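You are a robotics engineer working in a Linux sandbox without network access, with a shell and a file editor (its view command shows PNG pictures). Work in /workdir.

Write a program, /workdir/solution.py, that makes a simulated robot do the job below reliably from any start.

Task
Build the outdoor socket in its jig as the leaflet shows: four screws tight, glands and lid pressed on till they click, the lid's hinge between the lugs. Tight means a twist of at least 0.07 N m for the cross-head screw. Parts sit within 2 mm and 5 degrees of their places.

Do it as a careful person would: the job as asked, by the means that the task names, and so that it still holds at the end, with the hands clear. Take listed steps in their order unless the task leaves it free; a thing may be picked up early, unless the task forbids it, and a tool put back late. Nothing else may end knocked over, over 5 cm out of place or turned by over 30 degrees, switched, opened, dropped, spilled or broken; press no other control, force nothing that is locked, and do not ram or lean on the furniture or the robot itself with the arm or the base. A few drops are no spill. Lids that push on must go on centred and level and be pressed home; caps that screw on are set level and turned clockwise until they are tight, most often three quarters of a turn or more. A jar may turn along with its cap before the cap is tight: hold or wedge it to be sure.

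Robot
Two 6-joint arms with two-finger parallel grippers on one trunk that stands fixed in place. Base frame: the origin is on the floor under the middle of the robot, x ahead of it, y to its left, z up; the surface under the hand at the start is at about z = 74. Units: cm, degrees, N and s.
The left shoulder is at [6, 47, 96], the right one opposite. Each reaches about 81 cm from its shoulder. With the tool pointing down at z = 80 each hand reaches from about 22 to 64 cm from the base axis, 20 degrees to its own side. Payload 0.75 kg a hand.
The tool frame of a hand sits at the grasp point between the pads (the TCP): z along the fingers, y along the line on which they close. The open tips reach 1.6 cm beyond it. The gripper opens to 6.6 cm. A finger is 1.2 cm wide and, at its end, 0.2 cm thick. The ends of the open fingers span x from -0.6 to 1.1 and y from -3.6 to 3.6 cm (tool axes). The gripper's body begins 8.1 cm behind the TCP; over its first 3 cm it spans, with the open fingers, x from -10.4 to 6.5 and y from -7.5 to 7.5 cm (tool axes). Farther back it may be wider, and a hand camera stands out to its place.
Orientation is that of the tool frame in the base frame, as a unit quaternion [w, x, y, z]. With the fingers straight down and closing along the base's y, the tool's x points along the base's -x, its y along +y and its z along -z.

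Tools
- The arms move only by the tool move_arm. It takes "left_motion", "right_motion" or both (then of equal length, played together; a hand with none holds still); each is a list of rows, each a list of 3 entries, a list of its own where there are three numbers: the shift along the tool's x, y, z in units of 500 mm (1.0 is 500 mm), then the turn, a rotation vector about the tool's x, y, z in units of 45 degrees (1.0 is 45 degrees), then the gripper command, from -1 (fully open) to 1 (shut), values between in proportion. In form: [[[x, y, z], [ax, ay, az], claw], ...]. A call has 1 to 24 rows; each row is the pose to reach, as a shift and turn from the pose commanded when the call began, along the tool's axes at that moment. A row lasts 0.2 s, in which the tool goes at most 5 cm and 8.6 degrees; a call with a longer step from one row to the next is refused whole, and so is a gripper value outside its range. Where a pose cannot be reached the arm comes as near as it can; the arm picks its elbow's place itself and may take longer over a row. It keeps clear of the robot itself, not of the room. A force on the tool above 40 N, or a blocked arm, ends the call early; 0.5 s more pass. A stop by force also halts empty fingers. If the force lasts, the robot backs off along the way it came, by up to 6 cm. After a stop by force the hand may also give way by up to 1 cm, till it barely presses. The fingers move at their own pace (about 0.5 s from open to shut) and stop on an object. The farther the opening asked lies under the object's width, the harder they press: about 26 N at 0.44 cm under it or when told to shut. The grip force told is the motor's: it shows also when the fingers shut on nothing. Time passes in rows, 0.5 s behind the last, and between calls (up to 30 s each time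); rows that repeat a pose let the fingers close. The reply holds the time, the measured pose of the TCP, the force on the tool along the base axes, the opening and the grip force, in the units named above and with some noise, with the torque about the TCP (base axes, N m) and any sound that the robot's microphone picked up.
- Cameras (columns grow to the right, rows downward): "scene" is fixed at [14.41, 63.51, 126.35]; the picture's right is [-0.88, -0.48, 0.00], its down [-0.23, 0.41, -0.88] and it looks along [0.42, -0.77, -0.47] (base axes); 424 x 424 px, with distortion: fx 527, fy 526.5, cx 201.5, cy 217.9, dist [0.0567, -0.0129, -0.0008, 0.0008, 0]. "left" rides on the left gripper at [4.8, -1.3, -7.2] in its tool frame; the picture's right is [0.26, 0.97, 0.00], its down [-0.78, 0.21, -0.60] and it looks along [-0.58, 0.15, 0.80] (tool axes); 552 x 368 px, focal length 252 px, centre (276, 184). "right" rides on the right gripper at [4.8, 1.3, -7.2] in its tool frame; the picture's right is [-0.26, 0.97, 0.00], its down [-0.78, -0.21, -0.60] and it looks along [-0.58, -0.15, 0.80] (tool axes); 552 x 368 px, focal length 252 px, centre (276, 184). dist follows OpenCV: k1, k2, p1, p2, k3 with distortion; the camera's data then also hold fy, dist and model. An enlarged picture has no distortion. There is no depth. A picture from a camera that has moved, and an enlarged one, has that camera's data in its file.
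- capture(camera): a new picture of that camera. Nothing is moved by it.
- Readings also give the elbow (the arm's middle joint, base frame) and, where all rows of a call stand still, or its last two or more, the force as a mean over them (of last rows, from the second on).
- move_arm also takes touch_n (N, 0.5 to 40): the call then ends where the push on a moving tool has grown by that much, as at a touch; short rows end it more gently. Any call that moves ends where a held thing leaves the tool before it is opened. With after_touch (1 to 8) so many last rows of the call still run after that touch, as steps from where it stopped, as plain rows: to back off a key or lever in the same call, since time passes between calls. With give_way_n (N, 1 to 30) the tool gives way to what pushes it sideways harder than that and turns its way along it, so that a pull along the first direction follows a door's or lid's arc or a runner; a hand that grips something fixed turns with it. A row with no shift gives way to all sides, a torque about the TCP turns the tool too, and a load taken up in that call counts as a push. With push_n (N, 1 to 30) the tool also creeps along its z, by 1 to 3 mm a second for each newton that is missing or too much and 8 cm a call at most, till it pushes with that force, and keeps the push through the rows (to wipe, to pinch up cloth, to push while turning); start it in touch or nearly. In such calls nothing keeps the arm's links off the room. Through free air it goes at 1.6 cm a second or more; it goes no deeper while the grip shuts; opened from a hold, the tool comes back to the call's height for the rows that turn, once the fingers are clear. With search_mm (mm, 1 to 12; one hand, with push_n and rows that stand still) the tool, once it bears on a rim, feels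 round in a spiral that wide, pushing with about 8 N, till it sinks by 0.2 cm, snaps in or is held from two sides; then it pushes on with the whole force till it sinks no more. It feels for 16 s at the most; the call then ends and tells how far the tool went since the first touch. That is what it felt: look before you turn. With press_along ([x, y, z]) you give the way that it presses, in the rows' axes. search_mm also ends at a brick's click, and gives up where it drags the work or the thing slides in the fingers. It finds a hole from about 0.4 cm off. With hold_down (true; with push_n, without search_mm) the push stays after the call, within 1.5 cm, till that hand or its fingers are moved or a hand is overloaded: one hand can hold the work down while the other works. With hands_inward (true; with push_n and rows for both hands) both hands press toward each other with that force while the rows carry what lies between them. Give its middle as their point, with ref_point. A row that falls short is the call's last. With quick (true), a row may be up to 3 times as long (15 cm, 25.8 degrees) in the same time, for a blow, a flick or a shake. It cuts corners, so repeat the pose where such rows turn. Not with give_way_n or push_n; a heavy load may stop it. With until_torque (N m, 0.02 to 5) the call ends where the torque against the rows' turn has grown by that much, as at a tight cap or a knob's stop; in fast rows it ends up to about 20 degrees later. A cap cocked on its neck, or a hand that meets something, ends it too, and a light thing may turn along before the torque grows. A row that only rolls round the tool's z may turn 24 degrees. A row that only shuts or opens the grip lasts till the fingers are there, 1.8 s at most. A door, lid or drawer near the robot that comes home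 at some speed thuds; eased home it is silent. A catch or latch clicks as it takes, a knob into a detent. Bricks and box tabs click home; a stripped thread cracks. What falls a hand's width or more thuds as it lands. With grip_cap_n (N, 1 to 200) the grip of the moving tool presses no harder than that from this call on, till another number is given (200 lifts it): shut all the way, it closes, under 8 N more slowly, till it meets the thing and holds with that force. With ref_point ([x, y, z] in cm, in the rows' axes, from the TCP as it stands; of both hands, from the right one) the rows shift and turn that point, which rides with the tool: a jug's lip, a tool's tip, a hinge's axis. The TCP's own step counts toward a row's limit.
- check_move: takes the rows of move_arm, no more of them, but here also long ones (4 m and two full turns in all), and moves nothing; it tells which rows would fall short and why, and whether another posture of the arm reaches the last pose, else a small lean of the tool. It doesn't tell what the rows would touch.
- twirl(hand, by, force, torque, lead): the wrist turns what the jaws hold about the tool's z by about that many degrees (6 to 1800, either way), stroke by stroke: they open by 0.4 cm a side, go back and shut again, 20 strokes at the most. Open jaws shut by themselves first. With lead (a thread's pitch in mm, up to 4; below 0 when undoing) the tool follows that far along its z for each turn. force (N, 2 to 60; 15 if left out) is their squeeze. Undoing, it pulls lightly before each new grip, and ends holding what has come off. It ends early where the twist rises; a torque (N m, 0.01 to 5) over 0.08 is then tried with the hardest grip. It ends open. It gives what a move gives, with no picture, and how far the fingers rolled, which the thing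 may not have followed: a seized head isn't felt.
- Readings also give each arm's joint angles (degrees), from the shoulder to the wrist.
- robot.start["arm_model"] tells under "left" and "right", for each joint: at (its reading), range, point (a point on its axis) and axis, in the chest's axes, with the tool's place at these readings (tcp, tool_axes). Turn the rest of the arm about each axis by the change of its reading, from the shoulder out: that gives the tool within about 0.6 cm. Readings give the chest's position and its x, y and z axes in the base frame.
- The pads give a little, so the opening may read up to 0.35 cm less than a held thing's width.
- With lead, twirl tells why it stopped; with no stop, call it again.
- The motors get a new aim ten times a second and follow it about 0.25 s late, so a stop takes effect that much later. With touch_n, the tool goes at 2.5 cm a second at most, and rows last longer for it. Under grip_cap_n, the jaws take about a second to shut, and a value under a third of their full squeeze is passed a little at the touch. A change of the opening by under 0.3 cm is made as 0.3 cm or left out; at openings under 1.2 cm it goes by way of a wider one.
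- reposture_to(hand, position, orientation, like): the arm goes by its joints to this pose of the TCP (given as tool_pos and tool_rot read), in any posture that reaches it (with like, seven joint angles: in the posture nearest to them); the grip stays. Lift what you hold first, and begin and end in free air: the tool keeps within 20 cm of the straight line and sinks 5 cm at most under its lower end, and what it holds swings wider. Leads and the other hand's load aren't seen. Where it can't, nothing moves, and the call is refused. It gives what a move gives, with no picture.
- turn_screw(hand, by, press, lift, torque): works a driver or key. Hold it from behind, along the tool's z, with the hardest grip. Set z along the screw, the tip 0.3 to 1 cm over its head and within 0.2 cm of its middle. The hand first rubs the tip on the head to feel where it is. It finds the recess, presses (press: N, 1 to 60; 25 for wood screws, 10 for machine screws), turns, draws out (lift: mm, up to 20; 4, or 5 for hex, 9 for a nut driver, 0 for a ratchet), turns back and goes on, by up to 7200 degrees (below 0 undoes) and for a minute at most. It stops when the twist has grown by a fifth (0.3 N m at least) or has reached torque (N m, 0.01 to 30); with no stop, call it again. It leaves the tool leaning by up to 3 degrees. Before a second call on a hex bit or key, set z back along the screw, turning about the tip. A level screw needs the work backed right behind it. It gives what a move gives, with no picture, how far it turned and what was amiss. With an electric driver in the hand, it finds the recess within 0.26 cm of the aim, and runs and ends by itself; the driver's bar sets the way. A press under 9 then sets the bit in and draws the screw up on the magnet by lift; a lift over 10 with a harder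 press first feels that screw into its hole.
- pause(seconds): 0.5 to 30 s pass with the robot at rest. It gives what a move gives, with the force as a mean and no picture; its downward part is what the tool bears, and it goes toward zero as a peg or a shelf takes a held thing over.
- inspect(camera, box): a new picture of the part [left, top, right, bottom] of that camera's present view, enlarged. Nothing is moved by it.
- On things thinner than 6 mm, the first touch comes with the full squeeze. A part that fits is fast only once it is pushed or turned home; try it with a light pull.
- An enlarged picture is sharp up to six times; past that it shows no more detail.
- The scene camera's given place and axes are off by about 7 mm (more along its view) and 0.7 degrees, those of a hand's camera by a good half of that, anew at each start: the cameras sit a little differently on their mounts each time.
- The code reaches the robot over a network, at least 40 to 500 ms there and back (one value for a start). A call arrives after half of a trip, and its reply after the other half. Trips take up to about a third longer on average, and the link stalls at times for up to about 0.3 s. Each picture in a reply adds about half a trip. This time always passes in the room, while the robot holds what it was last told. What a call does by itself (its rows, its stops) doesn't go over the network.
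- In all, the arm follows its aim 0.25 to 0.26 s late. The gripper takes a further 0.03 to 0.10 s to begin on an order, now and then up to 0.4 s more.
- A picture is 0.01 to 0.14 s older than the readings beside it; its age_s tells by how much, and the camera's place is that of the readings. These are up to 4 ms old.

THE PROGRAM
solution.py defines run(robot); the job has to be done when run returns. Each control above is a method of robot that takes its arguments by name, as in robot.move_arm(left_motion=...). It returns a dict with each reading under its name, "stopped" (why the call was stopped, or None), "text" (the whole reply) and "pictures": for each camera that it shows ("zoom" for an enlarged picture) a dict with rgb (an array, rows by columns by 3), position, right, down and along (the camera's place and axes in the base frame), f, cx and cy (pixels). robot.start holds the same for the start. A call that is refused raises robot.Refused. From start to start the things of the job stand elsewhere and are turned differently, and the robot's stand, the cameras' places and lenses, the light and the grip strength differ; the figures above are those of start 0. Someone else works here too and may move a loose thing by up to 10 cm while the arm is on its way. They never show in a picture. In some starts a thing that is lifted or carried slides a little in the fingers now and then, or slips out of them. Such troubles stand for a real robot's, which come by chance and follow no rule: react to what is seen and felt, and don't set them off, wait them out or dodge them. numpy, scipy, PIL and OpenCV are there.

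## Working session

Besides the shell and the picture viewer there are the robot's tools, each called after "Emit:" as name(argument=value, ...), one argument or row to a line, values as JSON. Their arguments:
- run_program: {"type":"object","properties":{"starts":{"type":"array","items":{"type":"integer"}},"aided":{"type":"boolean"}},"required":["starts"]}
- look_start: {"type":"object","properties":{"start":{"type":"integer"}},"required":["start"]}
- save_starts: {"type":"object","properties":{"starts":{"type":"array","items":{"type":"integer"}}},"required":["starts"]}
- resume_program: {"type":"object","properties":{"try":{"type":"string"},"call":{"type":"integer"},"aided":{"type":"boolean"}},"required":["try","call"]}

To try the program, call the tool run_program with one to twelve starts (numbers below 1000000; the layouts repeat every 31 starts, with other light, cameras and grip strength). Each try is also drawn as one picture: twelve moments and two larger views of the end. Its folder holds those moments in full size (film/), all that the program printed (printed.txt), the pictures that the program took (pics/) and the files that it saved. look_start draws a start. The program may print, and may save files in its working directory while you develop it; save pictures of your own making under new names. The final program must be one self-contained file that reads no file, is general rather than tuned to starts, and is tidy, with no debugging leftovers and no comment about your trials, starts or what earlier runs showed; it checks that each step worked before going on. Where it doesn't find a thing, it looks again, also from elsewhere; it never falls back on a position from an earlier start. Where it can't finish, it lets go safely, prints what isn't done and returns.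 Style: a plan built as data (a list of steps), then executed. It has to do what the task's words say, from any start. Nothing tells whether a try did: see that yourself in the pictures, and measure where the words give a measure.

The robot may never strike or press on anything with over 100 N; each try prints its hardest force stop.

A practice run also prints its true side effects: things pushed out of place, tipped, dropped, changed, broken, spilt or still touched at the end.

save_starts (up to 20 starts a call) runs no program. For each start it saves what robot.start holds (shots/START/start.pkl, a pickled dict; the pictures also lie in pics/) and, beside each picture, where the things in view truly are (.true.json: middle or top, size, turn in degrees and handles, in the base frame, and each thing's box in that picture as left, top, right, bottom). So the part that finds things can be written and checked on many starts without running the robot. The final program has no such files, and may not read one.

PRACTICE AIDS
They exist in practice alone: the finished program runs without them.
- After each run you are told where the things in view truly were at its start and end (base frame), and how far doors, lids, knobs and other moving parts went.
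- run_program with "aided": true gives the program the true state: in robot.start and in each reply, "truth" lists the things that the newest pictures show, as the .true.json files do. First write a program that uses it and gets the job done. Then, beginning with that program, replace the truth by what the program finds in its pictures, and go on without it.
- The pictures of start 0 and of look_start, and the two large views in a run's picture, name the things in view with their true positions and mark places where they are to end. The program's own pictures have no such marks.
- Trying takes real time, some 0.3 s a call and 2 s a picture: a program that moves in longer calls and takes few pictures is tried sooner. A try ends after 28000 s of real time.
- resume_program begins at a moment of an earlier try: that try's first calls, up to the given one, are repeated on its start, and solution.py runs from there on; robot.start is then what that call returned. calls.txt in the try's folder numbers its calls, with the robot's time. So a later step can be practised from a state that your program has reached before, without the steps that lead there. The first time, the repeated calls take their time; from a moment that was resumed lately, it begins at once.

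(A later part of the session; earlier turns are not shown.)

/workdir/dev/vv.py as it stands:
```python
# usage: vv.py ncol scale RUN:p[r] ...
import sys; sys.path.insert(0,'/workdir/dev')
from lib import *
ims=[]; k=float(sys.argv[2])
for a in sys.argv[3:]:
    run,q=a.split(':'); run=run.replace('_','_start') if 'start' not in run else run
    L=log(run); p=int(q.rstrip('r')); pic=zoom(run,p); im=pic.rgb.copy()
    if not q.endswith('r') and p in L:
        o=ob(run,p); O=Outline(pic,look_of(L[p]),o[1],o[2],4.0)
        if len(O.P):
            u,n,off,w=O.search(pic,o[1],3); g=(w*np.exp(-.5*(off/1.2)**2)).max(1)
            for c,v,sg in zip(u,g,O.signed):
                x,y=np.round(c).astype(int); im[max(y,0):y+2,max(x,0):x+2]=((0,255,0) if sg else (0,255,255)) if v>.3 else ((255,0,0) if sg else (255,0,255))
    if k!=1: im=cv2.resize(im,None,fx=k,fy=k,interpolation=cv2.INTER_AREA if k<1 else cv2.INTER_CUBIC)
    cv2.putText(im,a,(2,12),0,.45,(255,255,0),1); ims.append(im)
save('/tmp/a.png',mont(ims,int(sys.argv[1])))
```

Emit:
run_program(
  starts=[279,280,281,282,283,284,285,286,287,288,289,290],
  aided=true,
)

```text
start 279: the program ran to its end; ended at 1458 s after 918 calls; force stops 0; side effects: none; picture: runs/078_start279/film.png
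truly, at the start (base frame, cm): large socket box middle [32.4, -10.4, 76.5], turned 174.0 degrees; terminal strip middle [47.1, 7.4, 74.7], turned 89.0 degrees; large gasket middle [38.7, 15.2, 75.4], turned -66.0 degrees; large socket insert middle [61.3, -7.2, 76.2], turned -1.0 degrees; large cable gland middle [45.4, -25.1, 75.5], turned 66.0 degrees; large cable gland middle [42.5, -31.7, 75.5], turned 66.0 degrees; cross-head screw middle [42.2, -21.8, 75.2], turned 66.0 degrees; cross-head screw middle [40.8, -25.1, 75.2], turned 66.0 degrees; cross-head screw middle [39.4, -28.4, 75.2], turned 66.0 degrees; cross-head screw middle [37.9, -31.7, 75.2], turned 66.0 degrees; large socket lid middle [54.3, 13.6, 74.6], turned -57.0 degrees; electric cross screwdriver middle [60.5, -20.0, 89.9], turned -97.0 degrees; screw stand middle [42.1, -27.7, 74.6], turned -114.0 degrees; gasket rest middle [38.7, 15.2, 74.6], turned -66.0 degrees; cross screwdriver middle [59.6, -28.3, 84.1], turned -97.0 degrees; way bar (green end pushed in: it drives in; red: o middle [60.0, -19.9, 84.8], slid to 0.5 (shut -0.5, open 0.5)
truly, at the end (base frame, cm): large socket box middle [50.4, -5.0, 77.9], turned -90.0 degrees; terminal strip middle [50.4, -5.0, 76.4], turned 0.0 degrees; large gasket middle [50.4, -5.0, 80.5], turned 90.0 degrees; large socket insert middle [50.5, -5.0, 79.9], turned -90.0 degrees; large cable gland middle [50.4, -1.8, 77.3], turned -180.0 degrees; large cable gland middle [50.4, -8.3, 77.3], turned 0.0 degrees; cross-head screw middle [52.7, -2.7, 80.4], turned 168.0 degrees; cross-head screw middle [52.7, -7.3, 80.4], turned -162.0 degrees; cross-head screw middle [48.1, -2.8, 80.4], turned 134.0 degrees; cross-head screw middle [48.1, -7.3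, 80.4], turned 148.0 degrees; large socket lid middle [50.4, -5.0, 81.6], turned -89.0 degrees; screw stand middle [42.2, -27.5, 74.6], turned -115.0 degrees; spring clip middle [45.4, 43.4, 77.7], turned -90.0 degrees; gasket rest middle [38.6, 15.3, 74.6], turned -66.0 degrees; spring clip middle [45.4, 47.8, 77.7], turned -90.0 degrees; cross screwdriver middle [59.6, -28.3, 84.1], turned -97.0 degrees
truly, parts that move: way bar (green end pushed in: it drives in; red: o slides from -5 (shut) to 5 (open) mm: 5 at the start, 5 to 5 on the way, 5 at the end; electric cross screwdriver shaft turns from 0 (shut) to 360 (open) degrees: -0 at the start, -9502 to 0.4 on the way, -9501.4 at the end
TROUBLE in 5 press in the right gland : the right gland slipped out of the fingers
ALL DONE

start 280: the program ran to its end; ended at 1835 s after 979 calls; force stops 0; side effects: none; picture: runs/078_start280/film.png
truly, at the start (base frame, cm): large socket box middle [36.8, 33.6, 76.5], turned 61.0 degrees; terminal strip middle [36.1, 18.6, 74.7], turned -125.0 degrees; large gasket middle [44.0, 22.9, 75.4], turned -123.0 degrees; large socket insert middle [40.9, 9.6, 76.2], turned 102.0 degrees; large cable gland middle [43.3, -19.4, 75.5], turned 63.0 degrees; large cable gland middle [40.0, -25.7, 75.5], turned 63.0 degrees; cross-head screw middle [40.4, -15.8, 75.2], turned 63.0 degrees; cross-head screw middle [38.7, -19.0, 75.2], turned 63.0 degrees; cross-head screw middle [37.1, -22.2, 75.2], turned 63.0 degrees; cross-head screw middle [35.4, -25.4, 75.2], turned 63.0 degrees; large socket lid middle [57.5, 22.8, 74.6], turned 52.0 degrees; electric cross screwdriver middle [60.3, -21.0, 89.9], turned -93.0 degrees; screw stand middle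 [39.8, -21.7, 74.6], turned -117.0 degrees; way bar (green end pushed in: it drives in; red: o middle [59.9, -21.0, 84.8], slid to 0.5 (shut -0.5, open 0.5); cross screwdriver middle [60.0, -29.3, 84.1], turned -93.0 degrees; gasket rest middle [44.0, 22.9, 74.6], turned -123.0 degrees
truly, at the end (base frame, cm): large socket box middle [50.4, -5.0, 77.9], turned -90.0 degrees; terminal strip middle [50.5, -4.9, 76.4], turned 179.0 degrees; large gasket middle [50.4, -5.0, 80.5], turned 89.0 degrees; large socket insert middle [50.5, -5.0, 79.9], turned -90.0 degrees; large cable gland middle [50.4, -1.7, 77.3], turned 180.0 degrees; large cable gland middle [50.4, -8.2, 77.3], turned -180.0 degrees; cross-head screw middle [52.7, -2.7, 80.4], turned -56.0 degrees; cross-head screw middle [52.7, -7.2, 80.4], turned -159.0 degrees; cross-head screw middle [48.2, -2.7, 80.4], turned 115.0 degrees; cross-head screw middle [48.2, -7.2, 80.4], turned 30.0 degrees; large socket lid middle [50.4, -5.0, 81.6], turned -90.0 degrees; screw stand middle [39.7, -21.4, 74.6], turned -118.0 degrees; spring clip middle [45.4, 43.4, 77.7], turned -90.0 degrees; gasket rest middle [44.0, 22.8, 74.6], turned -123.0 degrees; spring clip middle [45.4, 47.8, 77.7], turned -90.0 degrees; electric cross screwdriver middle [60.4, -20.7, 89.9], turned -93.0 degrees
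truly, parts that move: way bar (green end pushed in: it drives in; red: o slides from -5 (shut) to 5 (open) mm: 5 at the start, 5 to 5 on the way, 5 at the end; electric cross screwdriver shaft turns from 0 (shut) to 360 (open) degrees: -0 at the start, -9611.4 to -0 on the way, -9610.1 at the end
ALL DONE

start 281: the program ran to its end; ended at 1382 s after 875 calls; force stops 0; side effects: none; picture: runs/078_start281/film.png
truly, at the start (base frame, cm): large socket box middle [43.6, 9.9, 76.5], turned -98.0 degrees; terminal strip middle [39.0, -14.9, 74.7], turned -84.0 degrees; large gasket middle [42.9, 24.9, 75.4], turned -68.0 degrees; large socket insert middle [62.4, 6.9, 76.2], turned -36.0 degrees; large cable gland middle [47.9, -25.3, 75.5], turned 94.0 degrees; large cable gland middle [48.4, -32.5, 75.5], turned 94.0 degrees; large socket lid middle [61.5, 18.2, 74.6], turned -36.0 degrees; gasket rest middle [42.9, 24.9, 74.6], turned -68.0 degrees; electric cross screwdriver middle [61.3, -18.0, 89.9], turned -104.0 degrees; spring clip middle [45.4, 43.4, 77.7], turned -90.0 degrees; cross screwdriver middle [59.5, -26.2, 84.1], turned -104.0 degrees; way bar (green end pushed in: it drives in; red: o middle [60.9, -17.9, 84.8], slid to 0.5 (shut -0.5, open 0.5); terminal cover middle [55.9, 39.5, 75.0], turned -90.0 degrees; screw stand middle [46.2, -29.2, 74.6], turned -86.0 degrees; spring clip middle [45.4, 47.8, 77.7], turned -90.0 degrees; tool block middle [60.4, -22.2, 77.5], turned -104.0 degrees
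truly, at the end (base frame, cm): large socket box middle [50.4, -5.0, 77.9], turned -90.0 degrees; large gasket middle [50.4, -5.0, 80.5], turned -90.0 degrees; large socket insert middle [50.5, -5.0, 79.9], turned -90.0 degrees; large cable gland middle [50.4, -1.7, 77.3], turned 180.0 degrees; large cable gland middle [50.4, -8.3, 77.3], turned 0.0 degrees; cross-head screw middle [52.7, -2.7, 80.4], turned 12.0 degrees; cross-head screw middle [52.7, -7.3, 80.4], turned 57.0 degrees; cross-head screw middle [48.1, -2.7, 80.4], turned 12.0 degrees; cross-head screw middle [48.1, -7.3, 80.4], turned -165.0 degrees; large socket lid middle [50.4, -5.0, 81.6], turned -90.0 degrees; gasket rest middle [42.8, 25.0, 74.6], turned -68.0 degrees; spring clip middle [45.4, 43.4, 77.7], turned -90.0 degrees; screw stand middle [46.0, -29.4, 74.6], turned -85.0 degrees; spring clip middle [45.4, 47.8, 77.7], turned -90.0 degrees; cross screwdriver middle [59.5, -26.2, 84.1], turned -104.0 degrees; electric cross screwdriver middle [61.6, -17.9, 89.9], turned -103.0 degrees
truly, parts that move: way bar (green end pushed in: it drives in; red: o slides from -5 (shut) to 5 (open) mm: 5 at the start, 5 to 5 on the way, 5 at the end; electric cross screwdriver shaft turns from 0 (shut) to 360 (open) degrees: -0 at the start, -9444.7 to 0.1 on the way, -9443.9 at the end
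ALL DONE

start 282: the program ran to its end; ended at 1712 s after 909 calls; force stops 0; side effects: none; picture: runs/078_start282/film.png
truly, at the start (base frame, cm): large socket box middle [38.3, -6.9, 76.5], turned -104.0 degrees; terminal strip middle [46.3, -16.4, 74.7], turned -82.0 degrees; large gasket middle [64.3, 26.6, 75.4], turned -127.0 degrees; large socket insert middle [65.0, -4.6, 76.2], turned -102.0 degrees; large cable gland middle [52.0, -28.1, 75.5], turned 84.0 degrees; large cable gland middle [51.2, -35.2, 75.5], turned 84.0 degrees; cross-head screw middle [48.1, -25.8, 75.2], turned 84.0 degrees; cross-head screw middle [47.7, -29.4, 75.2], turned 84.0 degrees; cross-head screw middle [47.3, -33.0, 75.2], turned 84.0 degrees; cross-head screw middle [46.9, -36.5, 75.2], turned 84.0 degrees; large socket lid middle [57.6, 12.9, 74.6], turned 42.0 degrees; electric cross screwdriver middle [64.8, -31.2, 89.9], turned -93.0 degrees; screw stand middle [49.6, -31.5, 74.6], turned -96.0 degrees; way bar (green end pushed in: it drives in; red: o middle [64.4, -31.2, 84.8], slid to 0.5 (shut -0.5, open 0.5); cross screwdriver middle [64.6, -39.6, 84.1], turned -93.0 degrees; electric cross screwdriver shaft middle [64.9, -31.2, 79.5], turned to -0.0 degrees (shut 0.0, open 360.0)
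truly, at the end (base frame, cm): large socket box middle [55.4, -10.0, 77.9], turned -90.0 degrees; terminal strip middle [55.4, -10.1, 76.4], turned 180.0 degrees; large gasket middle [55.4, -10.0, 80.5], turned 90.0 degrees; large socket insert middle [55.5, -10.1, 79.9], turned -90.0 degrees; large cable gland middle [55.4, -6.8, 77.3], turned 0.0 degrees; large cable gland middle [55.4, -13.3, 77.3], turned 0.0 degrees; cross-head screw middle [57.7, -7.7, 80.4], turned -156.0 degrees; cross-head screw middle [57.7, -12.3, 80.4], turned -116.0 degrees; cross-head screw middle [53.1, -7.8, 80.4], turned -161.0 degrees; cross-head screw middle [53.1, -12.3, 80.4], turned -149.0 degrees; large socket lid middle [55.4, -10.1, 81.6], turned -89.0 degrees; spring clip middle [50.4, 38.4, 77.7], turned -90.0 degrees; spring clip middle [50.4, 42.8, 77.7], turned -90.0 degrees; screw stand middle [50.0, -31.2, 74.6], turned -97.0 degrees; electric cross screwdriver middle [64.5, -31.0, 89.9], turned -98.0 degrees; pillar thumb nut middle [50.4, 47.2, 76.7], turned 90.0 degrees
truly, parts that move: way bar (green end pushed in: it drives in; red: o slides from -5 (shut) to 5 (open) mm: 5 at the start, 5 to 5 on the way, 5 at the end; electric cross screwdriver shaft turns from 0 (shut) to 360 (open) degrees: -0 at the start, -9437.5 to -0 on the way, -9436.1 at the end
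ALL DONE

start 283: the program ran to its end; ended at 1775 s after 930 calls; force stops 0; side effects: none; picture: runs/078_start283/film.png
truly, at the start (base frame, cm): large socket box middle [52.3, 10.6, 76.5], turned -4.0 degrees; terminal strip middle [60.8, 14.6, 74.7], turned 46.0 degrees; large gasket middle [44.7, 27.9, 75.4], turned -123.0 degrees; large socket insert middle [27.0, 1.4, 76.2], turned -141.0 degrees; large cable gland middle [50.1, -25.2, 75.5], turned 99.0 degrees; large cable gland middle [51.3, -32.3, 75.5], turned 99.0 degrees; large socket lid middle [56.2, 23.9, 74.6], turned -90.0 degrees; gasket rest middle [44.7, 27.9, 74.6], turned -123.0 degrees; electric cross screwdriver middle [59.7, -19.4, 89.9], turned -88.0 degrees; way bar (green end pushed in: it drives in; red: o middle [59.3, -19.4, 84.8], slid to 0.5 (shut -0.5, open 0.5); spring clip middle [45.4, 43.4, 77.7], turned -90.0 degrees; electric cross screwdriver shaft middle [59.8, -19.4, 79.5], turned to -0.0 degrees (shut 0.0, open 360.0); cross screwdriver middle [60.1, -27.8, 84.1], turned -88.0 degrees; terminal cover middle [55.9, 39.5, 75.0], turned -90.0 degrees; screw stand middle [48.8, -29.2, 74.6], turned -81.0 degrees
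truly, at the end (base frame, cm): large socket box middle [50.4, -5.0, 77.9], turned -91.0 degrees; terminal strip middle [50.4, -5.1, 76.4], turned 179.0 degrees; large gasket middle [50.4, -5.0, 80.5], turned -91.0 degrees; large socket insert middle [50.5, -5.0, 79.9], turned -91.0 degrees; large cable gland middle [50.4, -1.7, 77.3], turned 179.0 degrees; large cable gland middle [50.3, -8.3, 77.3], turned -1.0 degrees; cross-head screw middle [52.7, -2.8, 80.4], turned -127.0 degrees; cross-head screw middle [52.6, -7.3, 80.4], turned -88.0 degrees; cross-head screw middle [48.1, -2.7, 80.4], turned -14.0 degrees; cross-head screw middle [48.1, -7.3, 80.4], turned -98.0 degrees; large socket lid middle [50.4, -5.0, 81.6], turned -90.0 degrees; spring clip middle [45.4, 43.4, 77.7], turned -90.0 degrees; gasket rest middle [44.6, 27.9, 74.6], turned -123.0 degrees; screw stand middle [48.4, -29.1, 74.6], turned -82.0 degrees; electric cross screwdriver middle [59.9, -19.2, 89.9], turned -87.0 degrees; spring clip middle [45.4, 47.8, 77.7], turned -90.0 degrees
truly, parts that move: way bar (green end pushed in: it drives in; red: o slides from -5 (shut) to 5 (open) mm: 5 at the start, 5 to 5 on the way, 5 at the end; electric cross screwdriver shaft turns from 0 (shut) to 360 (open) degrees: -0 at the start, -9560.2 to 0.4 on the way, -9559.5 at the end
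ALL DONE

start 284: the program ran to its end; ended at 1851 s after 973 calls; force stops 0; side effects: none; picture: runs/078_start284/film.png
truly, at the start (base frame, cm): large socket box middle [51.6, 8.7, 76.5], turned -56.0 degrees; terminal strip middle [65.2, 6.3, 74.7], turned 146.0 degrees; large gasket middle [43.1, 23.2, 75.4], turned -85.0 degrees; large socket insert middle [49.7, 36.6, 76.2], turned -88.0 degrees; large cable gland middle [46.0, -24.7, 75.5], turned 92.0 degrees; large cable gland middle [46.2, -31.9, 75.5], turned 92.0 degrees; cross-head screw middle [41.7, -23.0, 75.2], turned 92.0 degrees; cross-head screw middle [41.8, -26.6, 75.2], turned 92.0 degrees; cross-head screw middle [41.9, -30.2, 75.2], turned 92.0 degrees; cross-head screw middle [42.0, -33.8, 75.2], turned 92.0 degrees; large socket lid middle [57.0, 23.2, 74.6], turned -174.0 degrees; electric cross screwdriver middle [59.8, -24.1, 89.9], turned -89.0 degrees; cross screwdriver middle [60.0, -32.4, 84.1], turned -89.0 degrees; way bar (green end pushed in: it drives in; red: o middle [59.3, -24.1, 84.8], slid to 0.5 (shut -0.5, open 0.5); screw stand middle [44.1, -28.5, 74.6], turned -88.0 degrees; electric cross screwdriver shaft middle [59.9, -24.0, 79.5], turned to -0.0 degrees (shut 0.0, open 360.0)
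truly, at the end (base frame, cm): large socket box middle [50.4, -5.0, 77.9], turned -90.0 degrees; terminal strip middle [50.4, -5.0, 76.4], turned 0.0 degrees; large gasket middle [50.4, -5.0, 80.5], turned -90.0 degrees; large socket insert middle [50.5, -5.0, 79.9], turned -90.0 degrees; large cable gland middle [50.4, -1.7, 77.3], turned 180.0 degrees; large cable gland middle [50.4, -8.2, 77.3], turned 0.0 degrees; cross-head screw middle [52.7, -2.7, 80.4], turned 170.0 degrees; cross-head screw middle [52.7, -7.2, 80.4], turned -124.0 degrees; cross-head screw middle [48.2, -2.7, 80.4], turned 155.0 degrees; cross-head screw middle [48.2, -7.2, 80.4], turned 165.0 degrees; large socket lid middle [50.4, -5.0, 81.6], turned -89.0 degrees; spring clip middle [45.3, 43.3, 77.7], turned -90.0 degrees; screw stand middle [44.2, -28.3, 74.6], turned -88.0 degrees; gasket rest middle [43.0, 23.1, 74.6], turned -85.0 degrees; electric cross screwdriver middle [59.5, -23.9, 89.9], turned -89.0 degrees; spring clip middle [45.3, 47.7, 77.7], turned -91.0 degrees
truly, parts that move: way bar (green end pushed in: it drives in; red: o slides from -5 (shut) to 5 (open) mm: 5 at the start, 5 to 5 on the way, 5 at the end; electric cross screwdriver shaft turns from 0 (shut) to 360 (open) degrees: -0 at the start, -9482.6 to 1.5 on the way, -9482.5 at the end
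ALL DONE

start 285: the program ran to its end; ended at 1657 s after 1013 calls; force stops 0; side effects: none; picture: runs/078_start285/film.png
truly, at the start (base frame, cm): large socket box middle [51.3, 11.2, 76.5], turned 176.0 degrees; terminal strip middle [39.4, 8.5, 74.7], turned -20.0 degrees; large gasket middle [35.2, 23.2, 75.4], turned -61.0 degrees; large socket insert middle [62.7, 8.0, 76.2], turned 77.0 degrees; large cable gland middle [40.0, -16.5, 75.5], turned 105.0 degrees; large cable gland middle [41.9, -23.4, 75.5], turned 105.0 degrees; large socket lid middle [61.5, 21.3, 74.6], turned 141.0 degrees; gasket rest middle [35.2, 23.2, 74.6], turned -61.0 degrees; spring clip middle [45.4, 43.4, 77.7], turned -90.0 degrees; screw stand middle [39.1, -20.6, 74.6], turned -75.0 degrees; terminal cover middle [55.9, 39.5, 75.0], turned -90.0 degrees; spring clip middle [45.4, 47.8, 77.7], turned -90.0 degrees; peg strip middle [45.4, 50.0, 75.1], turned -90.0 degrees; pillar thumb nut middle [45.4, 52.2, 76.7], turned 90.0 degrees; terminal block middle [55.9, 47.5, 74.7], turned -90.0 degrees; electric cross screwdriver middle [65.1, -25.2, 89.9], turned -120.0 degrees
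truly, at the end (base frame, cm): large socket box middle [50.5, -5.0, 77.9], turned 90.0 degrees; terminal strip middle [50.5, -5.1, 76.4], turned 0.0 degrees; large gasket middle [50.5, -5.0, 80.5], turned 90.0 degrees; large socket insert middle [50.6, -5.0, 79.9], turned -90.0 degrees; large cable gland middle [50.5, -1.8, 77.3], turned 180.0 degrees; large cable gland middle [50.5, -8.3, 77.3], turned 180.0 degrees; cross-head screw middle [52.7, -2.8, 80.4], turned 170.0 degrees; cross-head screw middle [52.7, -7.3, 80.4], turned -128.0 degrees; cross-head screw middle [48.2, -2.8, 80.4], turned 154.0 degrees; cross-head screw middle [48.2, -7.3, 80.4], turned 154.0 degrees; large socket lid middle [50.4, -5.0, 81.6], turned -88.0 degrees; gasket rest middle [35.2, 23.1, 74.6], turned -61.0 degrees; screw stand middle [39.0, -20.4, 74.6], turned -75.0 degrees; spring clip middle [45.4, 43.4, 77.7], turned -90.0 degrees; spring clip middle [45.4, 47.8, 77.7], turned -90.0 degrees; cross screwdriver middle [61.0, -32.5, 84.1], turned -120.0 degrees
truly, parts that move: way bar (green end pushed in: it drives in; red: o slides from -5 (shut) to 5 (open) mm: 5 at the start, 5 to 5 on the way, 5 at the end; electric cross screwdriver shaft turns from 0 (shut) to 360 (open) degrees: -0 at the start, -9483.2 to -0 on the way, -9482 at the end
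TROUBLE in 3 set the box into the jig : the box slipped out of the fingers
TROUBLE in 4 lay the terminal strip into its pocket : the terminal strip slipped out of the fingers
ALL DONE

start 286: the program ran to its end; ended at 2020 s after 1015 calls; force stops 0; side effects: none; picture: runs/078_start286/film.png
truly, at the start (base frame, cm): large socket box middle [46.7, 11.4, 76.5], turned -57.0 degrees; terminal strip middle [32.0, 15.6, 74.7], turned -89.0 degrees; large gasket middle [37.9, 23.6, 75.4], turned -89.0 degrees; large socket insert middle [58.7, -6.4, 76.3], turned 58.0 degrees; large cable gland middle [41.8, -17.9, 75.5], turned 60.0 degrees; large cable gland middle [38.2, -24.2, 75.5], turned 60.0 degrees; cross-head screw middle [39.1, -14.3, 75.2], turned 60.0 degrees; cross-head screw middle [37.3, -17.4, 75.2], turned 60.0 degrees; cross-head screw middle [35.5, -20.5, 75.2], turned 60.0 degrees; cross-head screw middle [33.6, -23.6, 75.2], turned 60.0 degrees; large socket lid middle [48.4, 24.6, 74.6], turned -127.0 degrees; gasket rest middle [37.9, 23.6, 74.6], turned -89.0 degrees; screw stand middle [38.2, -20.1, 74.6], turned -120.0 degrees; electric cross screwdriver middle [59.7, -25.3, 89.9], turned -68.0 degrees; way bar (green end pushed in: it drives in; red: o middle [59.3, -25.5, 84.8], slid to 0.5 (shut -0.5, open 0.5); spring clip middle [45.4, 43.4, 77.7], turned -90.0 degrees
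truly, at the end (base frame, cm): large socket box middle [50.4, -5.0, 77.9], turned -90.0 degrees; terminal strip middle [50.4, -5.1, 76.4], turned 180.0 degrees; large gasket middle [50.5, -5.0, 80.5], turned 180.0 degrees; large socket insert middle [50.5, -5.0, 79.9], turned -90.0 degrees; large cable gland middle [50.4, -1.7, 77.3], turned 0.0 degrees; large cable gland middle [50.4, -8.3, 77.3], turned 180.0 degrees; cross-head screw middle [52.7, -2.7, 80.4], turned -83.0 degrees; cross-head screw middle [52.7, -7.3, 80.4], turned -7.0 degrees; cross-head screw middle [48.2, -2.7, 80.4], turned 109.0 degrees; cross-head screw middle [48.1, -7.3, 80.4], turned 111.0 degrees; large socket lid middle [50.4, -5.0, 81.6], turned -90.0 degrees; gasket rest middle [37.9, 23.5, 74.6], turned -89.0 degrees; screw stand middle [38.2, -19.7, 74.6], turned -121.0 degrees; electric cross screwdriver middle [59.8, -25.2, 89.9], turned -84.0 degrees; spring clip middle [45.4, 43.4, 77.7], turned -90.0 degrees; way bar (green end pushed in: it drives in; red: o middle [59.2, -25.3, 84.9], slid to 0.5 (shut -0.5, open 0.5)
truly, parts that move: way bar (green end pushed in: it drives in; red: o slides from -5 (shut) to 5 (open) mm: 5 at the start, 5 to 5 on the way, 5 at the end; electric cross screwdriver shaft turns from 0 (shut) to 360 (open) degrees: -0 at the start, -9528.1 to 0.6 on the way, -9526.8 at the end
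ALL DONE

start 287: the program ran to its end; ended at 1490 s after 935 calls; force stops 1, the hardest at 41 N; side effects: none; picture: runs/078_start287/film.png
truly, at the start (base frame, cm): large socket box middle [31.9, 14.3, 76.5], turned 67.0 degrees; terminal strip middle [38.8, -10.5, 74.7], turned 63.0 degrees; large gasket middle [49.7, 27.7, 75.4], turned -81.0 degrees; large socket insert middle [49.4, 7.5, 76.2], turned -54.0 degrees; large cable gland middle [42.0, -23.4, 75.5], turned 108.0 degrees; large cable gland middle [44.2, -30.2, 75.5], turned 108.0 degrees; cross-head screw middle [37.5, -22.9, 75.2], turned 108.0 degrees; cross-head screw middle [38.5, -26.4, 75.2], turned 108.0 degrees; cross-head screw middle [39.6, -29.8, 75.2], turned 108.0 degrees; cross-head screw middle [40.7, -33.2, 75.2], turned 108.0 degrees; large socket lid middle [61.0, 19.2, 74.6], turned -19.0 degrees; electric cross screwdriver middle [63.9, -22.2, 89.9], turned -76.0 degrees; screw stand middle [41.2, -27.5, 74.6], turned -72.0 degrees; way bar (green end pushed in: it drives in; red: o middle [63.5, -22.3, 84.8], slid to 0.5 (shut -0.5, open 0.5); cross screwdriver middle [66.1, -30.3, 84.1], turned -76.0 degrees; gasket rest middle [49.7, 27.7, 74.6], turned -81.0 degrees
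truly, at the end (base frame, cm): large socket box middle [55.5, -10.0, 77.9], turned -90.0 degrees; terminal strip middle [55.4, -10.0, 76.4], turned -179.0 degrees; large gasket middle [55.4, -10.0, 80.5], turned -90.0 degrees; large socket insert middle [55.6, -10.0, 79.9], turned -90.0 degrees; large cable gland middle [55.5, -6.8, 77.3], turned 0.0 degrees; large cable gland middle [55.5, -13.3, 77.3], turned 0.0 degrees; cross-head screw middle [57.7, -7.7, 80.4], turned 170.0 degrees; cross-head screw middle [57.7, -12.3, 80.4], turned 139.0 degrees; cross-head screw middle [53.2, -7.7, 80.4], turned 157.0 degrees; cross-head screw middle [53.2, -12.3, 80.4], turned 83.0 degrees; large socket lid middle [55.4, -10.0, 81.6], turned -90.0 degrees; screw stand middle [41.0, -27.3, 74.6], turned -74.0 degrees; spring clip middle [50.4, 38.4, 77.7], turned -90.0 degrees; spring clip middle [50.4, 42.8, 77.7], turned -90.0 degrees; gasket rest middle [49.6, 27.8, 74.6], turned -81.0 degrees; electric cross screwdriver middle [64.1, -22.4, 89.9], turned -76.0 degrees
truly, parts that move: way bar (green end pushed in: it drives in; red: o slides from -5 (shut) to 5 (open) mm: 5 at the start, 5 to 5 on the way, 5 at the end; electric cross screwdriver shaft turns from 0 (shut) to 360 (open) degrees: -0 at the start, -9718.2 to 0.3 on the way, -9718.2 at the end
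TROUBLE in 6 press in the left gland : the insert slipped out of the fingers
TROUBLE in 6 press in the left gland : the left arm was stopped: stopped in row 8 (left hand): the force on the tool passed its limit at 41 N (the readings are from after the stop); the commanded pose is now the measured one
ALL DONE

start 288: the program ran to its end; ended at 1538 s after 962 calls; force stops 0; side effects: none; picture: runs/078_start288/film.png
truly, at the start (base frame, cm): large socket box middle [41.6, 6.7, 76.5], turned -118.0 degrees; terminal strip middle [46.5, 25.5, 74.7], turned -41.0 degrees; large gasket middle [55.6, 13.3, 75.4], turned -114.0 degrees; large socket insert middle [34.9, -15.0, 76.2], turned 78.0 degrees; large cable gland middle [43.4, -31.7, 75.5], turned 57.0 degrees; large cable gland middle [39.5, -37.7, 75.5], turned 57.0 degrees; cross-head screw middle [40.9, -27.8, 75.2], turned 57.0 degrees; large socket lid middle [59.2, -4.6, 74.6], turned 54.0 degrees; electric cross screwdriver middle [57.5, -32.9, 89.9], turned -88.0 degrees; cross screwdriver middle [57.8, -41.2, 84.1], turned -88.0 degrees; way bar (green end pushed in: it drives in; red: o middle [57.0, -32.9, 84.8], slid to 0.5 (shut -0.5, open 0.5); screw stand middle [39.7, -33.6, 74.6], turned -123.0 degrees; electric cross screwdriver shaft middle [57.5, -32.9, 79.5], turned to -0.0 degrees (shut 0.0, open 360.0); tool block middle [57.7, -37.1, 77.5], turned -88.0 degrees; gasket rest middle [55.6, 13.3, 74.6], turned -114.0 degrees; spring clip middle [45.4, 33.4, 77.7], turned -90.0 degrees
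truly, at the end (base frame, cm): large socket box middle [50.4, -15.0, 77.9], turned 90.0 degrees; terminal strip middle [50.4, -14.9, 76.4], turned 0.0 degrees; large gasket middle [50.4, -15.0, 80.5], turned -90.0 degrees; large socket insert middle [50.5, -15.0, 79.9], turned -90.0 degrees; large cable gland middle [50.4, -11.7, 77.3], turned 0.0 degrees; large cable gland middle [50.4, -18.2, 77.3], turned -180.0 degrees; cross-head screw middle [52.7, -12.7, 80.4], turned 172.0 degrees; cross-head screw middle [52.7, -17.2, 80.4], turned 56.0 degrees; cross-head screw middle [48.1, -12.7, 80.4], turned -57.0 degrees; cross-head screw middle [48.1, -17.2, 80.4], turned 56.0 degrees; large socket lid middle [50.3, -15.0, 81.6], turned -91.0 degrees; spring clip middle [45.4, 33.4, 77.7], turned -90.0 degrees; screw stand middle [40.0, -33.1, 74.6], turned -124.0 degrees; spring clip middle [45.4, 37.8, 77.7], turned -90.0 degrees; electric cross screwdriver middle [57.5, -32.7, 89.9], turned -89.0 degrees; pillar thumb nut middle [45.4, 42.2, 76.7], turned 90.0 degrees
truly, parts that move: way bar (green end pushed in: it drives in; red: o slides from -5 (shut) to 5 (open) mm: 5 at the start, 5 to 5 on the way, 5 at the end; electric cross screwdriver shaft turns from 0 (shut) to 360 (open) degrees: -0 at the start, -9994 to 0.6 on the way, -9994 at the end
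ALL DONE

start 289: the program ran to its end; ended at 1525 s after 943 calls; force stops 0; side effects: none; picture: runs/078_start289/film.png
truly, at the start (base frame, cm): large socket box middle [33.5, -5.6, 76.5], turned 41.0 degrees; terminal strip middle [61.4, 1.9, 74.7], turned -78.0 degrees; large gasket middle [43.7, 33.1, 75.4], turned -89.0 degrees; large socket insert middle [52.3, 8.4, 76.2], turned 1.0 degrees; large cable gland middle [51.5, -21.2, 75.5], turned 88.0 degrees; large cable gland middle [51.2, -28.4, 75.5], turned 88.0 degrees; cross-head screw middle [47.3, -19.2, 75.2], turned 88.0 degrees; cross-head screw middle [47.2, -22.8, 75.2], turned 88.0 degrees; cross-head screw middle [47.1, -26.4, 75.2], turned 88.0 degrees; cross-head screw middle [47.0, -30.0, 75.2], turned 88.0 degrees; large socket lid middle [60.2, 26.1, 74.6], turned -86.0 degrees; electric cross screwdriver middle [61.1, -21.1, 89.9], turned -96.0 degrees; way bar (green end pushed in: it drives in; red: o middle [60.6, -21.1, 84.8], slid to 0.5 (shut -0.5, open 0.5); screw stand middle [49.3, -24.8, 74.6], turned -92.0 degrees; cross screwdriver middle [60.3, -29.4, 84.1], turned -96.0 degrees; gasket rest middle [43.7, 33.1, 74.6], turned -89.0 degrees
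truly, at the end (base frame, cm): large socket box middle [50.5, -5.0, 77.9], turned 90.0 degrees; terminal strip middle [50.5, -5.0, 76.4], turned 180.0 degrees; large gasket middle [50.4, -5.0, 80.5], turned -90.0 degrees; large socket insert middle [50.6, -5.0, 79.9], turned -90.0 degrees; large cable gland middle [50.5, -1.8, 77.3], turned 0.0 degrees; large cable gland middle [50.5, -8.3, 77.3], turned 0.0 degrees; cross-head screw middle [52.7, -2.7, 80.4], turned -35.0 degrees; cross-head screw middle [52.7, -7.3, 80.4], turned -19.0 degrees; cross-head screw middle [48.2, -2.7, 80.4], turned -26.0 degrees; cross-head screw middle [48.2, -7.3, 80.4], turned -101.0 degrees; large socket lid middle [50.4, -5.0, 81.6], turned -89.0 degrees; gasket rest middle [43.6, 33.1, 74.6], turned -89.0 degrees; spring clip middle [45.4, 43.4, 77.7], turned -90.0 degrees; spring clip middle [45.4, 47.8, 77.7], turned -90.0 degrees; cross screwdriver middle [60.3, -29.5, 84.1], turned -96.0 degrees; electric cross screwdriver middle [61.2, -20.8, 89.9], turned -95.0 degrees
truly, parts that move: way bar (green end pushed in: it drives in; red: o slides from -5 (shut) to 5 (open) mm: 5 at the start, 5 to 5 on the way, 5 at the end; electric cross screwdriver shaft turns from 0 (shut) to 360 (open) degrees: -0 at the start, -9482.6 to -0 on the way, -9480.6 at the end
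ALL DONE

start 290: the program ran to its end; ended at 1467 s after 851 calls; force stops 0; side effects: none; picture: runs/078_start290/film.png
truly, at the start (base frame, cm): large socket box middle [48.7, 5.1, 76.5], turned -105.0 degrees; terminal strip middle [37.7, 18.6, 74.7], turned 130.0 degrees; large gasket middle [47.0, 23.8, 75.4], turned -66.0 degrees; large socket insert middle [39.4, -22.7, 76.2], turned -21.0 degrees; large cable gland middle [54.1, -24.4, 75.5], turned 87.0 degrees; large cable gland middle [53.7, -31.5, 75.5], turned 87.0 degrees; large socket lid middle [59.5, 15.1, 74.6], turned 176.0 degrees; electric cross screwdriver middle [62.1, -27.5, 89.9], turned -90.0 degrees; way bar (green end pushed in: it drives in; red: o middle [61.6, -27.5, 84.8], slid to 0.5 (shut -0.5, open 0.5); gasket rest middle [47.0, 23.8, 74.6], turned -66.0 degrees; cross screwdriver middle [62.2, -35.8, 84.1], turned -90.0 degrees; screw stand middle [51.9, -27.9, 74.6], turned -93.0 degrees; electric cross screwdriver shaft middle [62.2, -27.5, 79.5], turned to -0.0 degrees (shut 0.0, open 360.0); spring clip middle [45.4, 38.4, 77.7], turned -90.0 degrees; tool block middle [62.2, -31.7, 77.5], turned -90.0 degrees; spring clip middle [45.4, 42.8, 77.7], turned -90.0 degrees
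truly, at the end (base frame, cm): large socket box middle [50.4, -10.0, 77.9], turned -90.0 degrees; terminal strip middle [50.4, -10.0, 76.4], turned 0.0 degrees; large gasket middle [50.4, -10.0, 80.5], turned -90.0 degrees; large socket insert middle [50.5, -10.0, 79.9], turned -90.0 degrees; large cable gland middle [50.4, -6.7, 77.3], turned 0.0 degrees; large cable gland middle [50.4, -13.3, 77.3], turned 0.0 degrees; cross-head screw middle [52.7, -7.7, 80.4], turned -97.0 degrees; cross-head screw middle [52.7, -12.3, 80.4], turned -62.0 degrees; cross-head screw middle [48.1, -7.7, 80.4], turned 171.0 degrees; cross-head screw middle [48.1, -12.3, 80.4], turned -115.0 degrees; large socket lid middle [50.4, -10.0, 81.6], turned -90.0 degrees; spring clip middle [45.4, 38.4, 77.7], turned -90.0 degrees; spring clip middle [45.4, 42.8, 77.7], turned -90.0 degrees; electric cross screwdriver middle [62.1, -27.3, 89.9], turned -93.0 degrees; gasket rest middle [46.9, 23.9, 74.6], turned -66.0 degrees; pillar thumb nut middle [45.4, 47.2, 76.7], turned 90.0 degrees
truly, parts that move: way bar (green end pushed in: it drives in; red: o slides from -5 (shut) to 5 (open) mm: 5 at the start, 5 to 5 on the way, 5 at the end; electric cross screwdriver shaft turns from 0 (shut) to 360 (open) degrees: -0 at the start, -9465.7 to -0 on the way, -9462.9 at the end
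ALL DONE
```

```bash
cd /workdir && export OMP_NUM_THREADS=1 OPENBLAS_NUM_THREADS=1 && ls runs | tail -15 && wc -l src/*.py && awk "/^STEP 6 /,/^STEP 7 /" runs/078_start287/dev.txt | grep -v "chi \|feel\|settle\|jaws\|line up\|MARK\|doubt\|wriggle\|review" | cut -c1-170 | head -80
```

```text
077_start276
077_start277
077_start278
078_start279
078_start280
078_start281
078_start282
078_start283
078_start284
078_start285
078_start286
078_start287
078_start288
078_start289
078_start290
    97 src/10_geom.py
   144 src/20_shape.py
   232 src/30_vision.py
   150 src/40_parts.py
   361 src/50_arm.py
   376 src/60_cell.py
   379 src/70_eyes.py
   211 src/80_hands.py
   139 src/83_driver.py
   437 src/85_job.py
    21 src/88_plan.py
    22 src/90_run.py
  2569 total
STEP 6 press in the left gland
[212] plan None
[212] plan None
[212] plan ('left gland', (), 'right', 30, array([0.  , 0.13, 0.6 ]), 'n', array([29., -3.]), 15, array([-0.13,  0.48, -0.87]), False)
[212] plan ('insert', (True,), 'left', 8, array([-0.  , -0.  ,  0.75]), 'F', array([29.07,  5.93]), 135, array([-0.01,  0.14, -0.99]), False)
[213] plan ('insert', (True,), 'left', 8, array([-0.  , -0.  ,  0.75]), 'F', array([29.05,  5.91]), 120, array([ 0.  ,  0.14, -0.99]), False)
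  [221 p60] l sees insert 0.93 n654 reach 1.5 d [-0.07 -0.14 -0.04] [ 0.1 -0.2 -0.2]
  [223 p61] l sees insert 0.89 n791 reach 0.6 d [-0.02 -0.   -0.  ] [-0.  -0.2  0.1]
  [225 p62] l sees insert 0.91 n786 reach 0.6 d [-0.03  0.01 -0.01] [-0.1  0.  -0. ]
  [227 p63] l sees insert 0.91 n795 reach 0.6 d [ 0.02 -0.01 -0.01] [-0.1 -0.1 -0. ]
  [233 p64] l sees insert 0.90 n729 reach 0.3 d [-0.07 -0.01  0.01] [-0.2  0.1 -0.1]
[233] pick (True, 4.42, array([-0.  , -0.  ,  0.01, -0.1 , -0.04, -0.38]))
  [235] STOPPED stopped in row 9 (left hand): the held thing left the tool; the commanded pose is now the measured one
TROUBLE in 6 press in the left gland : the insert slipped out of the fingers
[236] plan ('left gland', (False,), 'right', 30, array([0.  , 0.13, 0.6 ]), 'F', array([29., -3.]), 15, array([-0.13,  0.48, -0.87]), False)
  [243 p65] r sees stand 0.83 n323 reach 1.3 d [-0.07  0.1  -0.01] [ 0.2  0.  -0.3]
  [244 p66] r sees left gland 0.94 n333 reach 0.7 d [-0.04 -0.02  0.  ] [-1.  -0.8  0.1]
  [246 p67] r sees left gland 0.91 n418 reach 0.4 d [ 0.01 -0.01  0.01] [-0.2  0.2  0. ]
  [248 p68] r sees left gland 0.92 n418 reach 0.4 d [-0.   -0.01 -0.03] [-0.2 -0.1 -0. ]
  [253 p69] r sees left gland 0.79 n365 reach 0.3 d [0.   0.01 0.03] [ 0.8 -0.5 -0. ]
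[253] pick (True, 2.18, array([ 0.01, -0.06,  0.02,  0.41, -0.6 ,  0.01]))
  [256 p70] r sees left gland 0.45 n360 reach 0.2 d [-0.01  0.   -0.02] [0.  0.4 0. ]
  [256 p70] r sees left gland 0.47 n340 reach 0.8 d [-0.1   0.07 -0.44] [1.8 1.4 0.9]
  [268 p71] r sees left gland 0.87 n309 reach 1.1 d [-0.02 -0.02 -0.06] [-0.3 -0.8  0.3]
[269] plan ('left gland', (False,), 'left', 59, array([-0.11, -0.07,  0.84]), 'F', array([55.6, -6.6]), -150, array([ 0.3 , -0.8 , -0.52]), True)
  [276 p72] l sees left gland 0.88 n216 reach 1.7 d [-0.23 -0.06  0.02] [ 0.1 -1.7 -0.2]
  [278 p73] l sees left gland 0.81 n312 reach 0.8 d [ 0.02 -0.01 -0.04] [-0.1 -0.4 -0.1]
  [286] STOPPED stopped in row 8 (left hand): the force on the tool passed its limit at 41 N (the readings are from after the stop); the commanded pose is now the measure
TROUBLE in 6 press in the left gland : the left arm was stopped: stopped in row 8 (left hand): the force on the tool passed its limit at 41 N (the readings are from after
[287] plan ('left gland', (False,), 'left', 59, array([-0.11, -0.06,  0.84]), 'F', array([55.6, -6.6]), -150, array([ 0.3 , -0.8 , -0.52]), True)
  [291 p74] l sees left gland 0.81 n225 reach 1.7 d [ 0.02  0.02 -0.03] [ 0.4 -0.2 -1.1]
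  [293 p75] l sees left gland 0.80 n307 reach 0.7 d [-0.77  0.82 -0.  ] [ 0.2 -0.1  0.2]
  [295 p76] l sees left gland 0.65 n310 reach 0.7 d [-0.5   0.37  0.02] [ 0.7 -0.4  0.8]
  [297 p77] l sees left gland 0.65 n310 reach 0.7 d [-0.17  0.05  0.01] [ 0.5 -0.4  0.9]
  [299 p78] l sees left gland 0.66 n314 reach 0.7 d [-0.03 -0.01 -0.03] [-0.   0.   0.7]
  [307 p79] l sees left gland 0.39 n323 reach 0.3 d [-0.01 -0.01  0.02] [-1.4  1.3 -0.3]
  [307 p79] l sees left gland 0.42 n315 reach 0.8 d [-0.43 -0.22 -1.19] [-9.   7.6  9.4]
[307] pick (True, 2.14, array([ 0.  ,  0.  , -0.05,  0.18, -0.14,  0.22]))
  [311 p80] l sees jig 0.66 n858 reach 0.8 d [-0.31 -0.23  0.06] [ 0.1  0.1 -0.2]
  [314 p81] l sees left gland 0.43 n324 reach 0.2 d [ 0.02 -0.01  0.02] [-0.2  0.5 -0.2]
  [314 p81] l sees left gland 0.44 n320 reach 0.8 d [ 0.02 -0.    0.01] [ 0.5  8.3 -0.2]
  [315 p82] l sees jig 0.75 n455 reach 0.2 d [-0.07  0.11 -0.06] [ 1.1 -0.1 -0.7]
  [317 p83] l sees left gland 0.54 n325 reach 0.2 d [0.01 0.   0.01] [ 0.1  0.6 -0.3]
  [317 p83] l sees left gland 0.57 n325 reach 0.8 d [0.01 0.   0.01] [ 0.3  8.5 -0.1]
  [318 p84] l sees jig 0.63 n565 reach 0.1 d [-0.07  0.07  0.02] [ 0.7  0.1 -0.5]
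   press 10 [ 0.01 -0.    0.05] [-2.6 14.2 -1.1]
  [326]  heard: snap
   press 14 [-0.06 -0.13  0.08] [ 0.4 14.5 -4.1]
CPU 26
STEP 7 lay the gasket on the box
```

```bash
cd /workdir && export OMP_NUM_THREADS=1 OPENBLAS_NUM_THREADS=1 && awk "/^STEP 6 /,/^STEP 7 /" runs/078_start287/dev.txt | cut -c1-220 | sed -n 1,200p | grep -n "27[0-9]\|28[0-9]\|23[3-6]" | head -50; sed -n 230,240p runs/078_start287/calls.txt | cut -c1-250; sed -n 276,292p runs/078_start287/calls.txt | cut -c1-250; python3 dev/vv.py 3 0.8 078_287:64 078_287:72 078_287:73 078_287:74 078_287:75 078_287:78
```

```text
21:  [233 p64] l sees insert 0.90 n729 reach 0.3 d [-0.07 -0.01  0.01] [-0.2  0.1 -0.1]
22:[233] pick (True, 4.42, array([-0.  , -0.  ,  0.01, -0.1 , -0.04, -0.38]))
23:  [235] STOPPED stopped in row 9 (left hand): the held thing left the tool; the commanded pose is now the measured one
26:[236] plan ('left gland', (False,), 'right', 30, array([0.  , 0.13, 0.6 ]), 'F', array([29., -3.]), 15, array([-0.13,  0.48, -0.87]), False)
54:[270] jaws (3.0, 2.99)
55:  [276 p72] l sees left gland 0.88 n216 reach 1.7 d [-0.23 -0.06  0.02] [ 0.1 -1.7 -0.2]
57:  [278 p73] l sees left gland 0.81 n312 reach 0.8 d [ 0.02 -0.01 -0.04] [-0.1 -0.4 -0.1]
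59:  [286] STOPPED stopped in row 8 (left hand): the force on the tool passed its limit at 41 N (the readings are from after the stop); the commanded pose is now the measured one
62:[287] plan ('left gland', (False,), 'left', 59, array([-0.11, -0.06,  0.84]), 'F', array([55.6, -6.6]), -150, array([ 0.3 , -0.8 , -0.52]), True)
63:[288] jaws (3.0, 2.99)
230 371.9 s move_arm
231 373.5 s move_arm
232 375.9 s move_arm
233 376.0 s inspect
234 376.1 s check_move
235 379.0 s move_arm
236 379.1 s capture
237 383.8 s move_arm
238 383.9 s check_move
239 387.1 s move_arm
240 390.2 s move_arm
276 444.3 s inspect
277 446.2 s move_arm
278 446.3 s inspect
279 448.8 s move_arm
280 451.4 s move_arm
281 453.9 s move_arm
282 456.5 s move_arm
283 458.9 s move_arm
284 461.5 s move_arm
285 464.1 s move_arm
286 466.1 s move_arm
287 466.2 s capture
288 470.5 s move_arm
289 470.6 s check_move
290 472.2 s move_arm
291 472.2 s inspect
292 474.0 s move_arm
```

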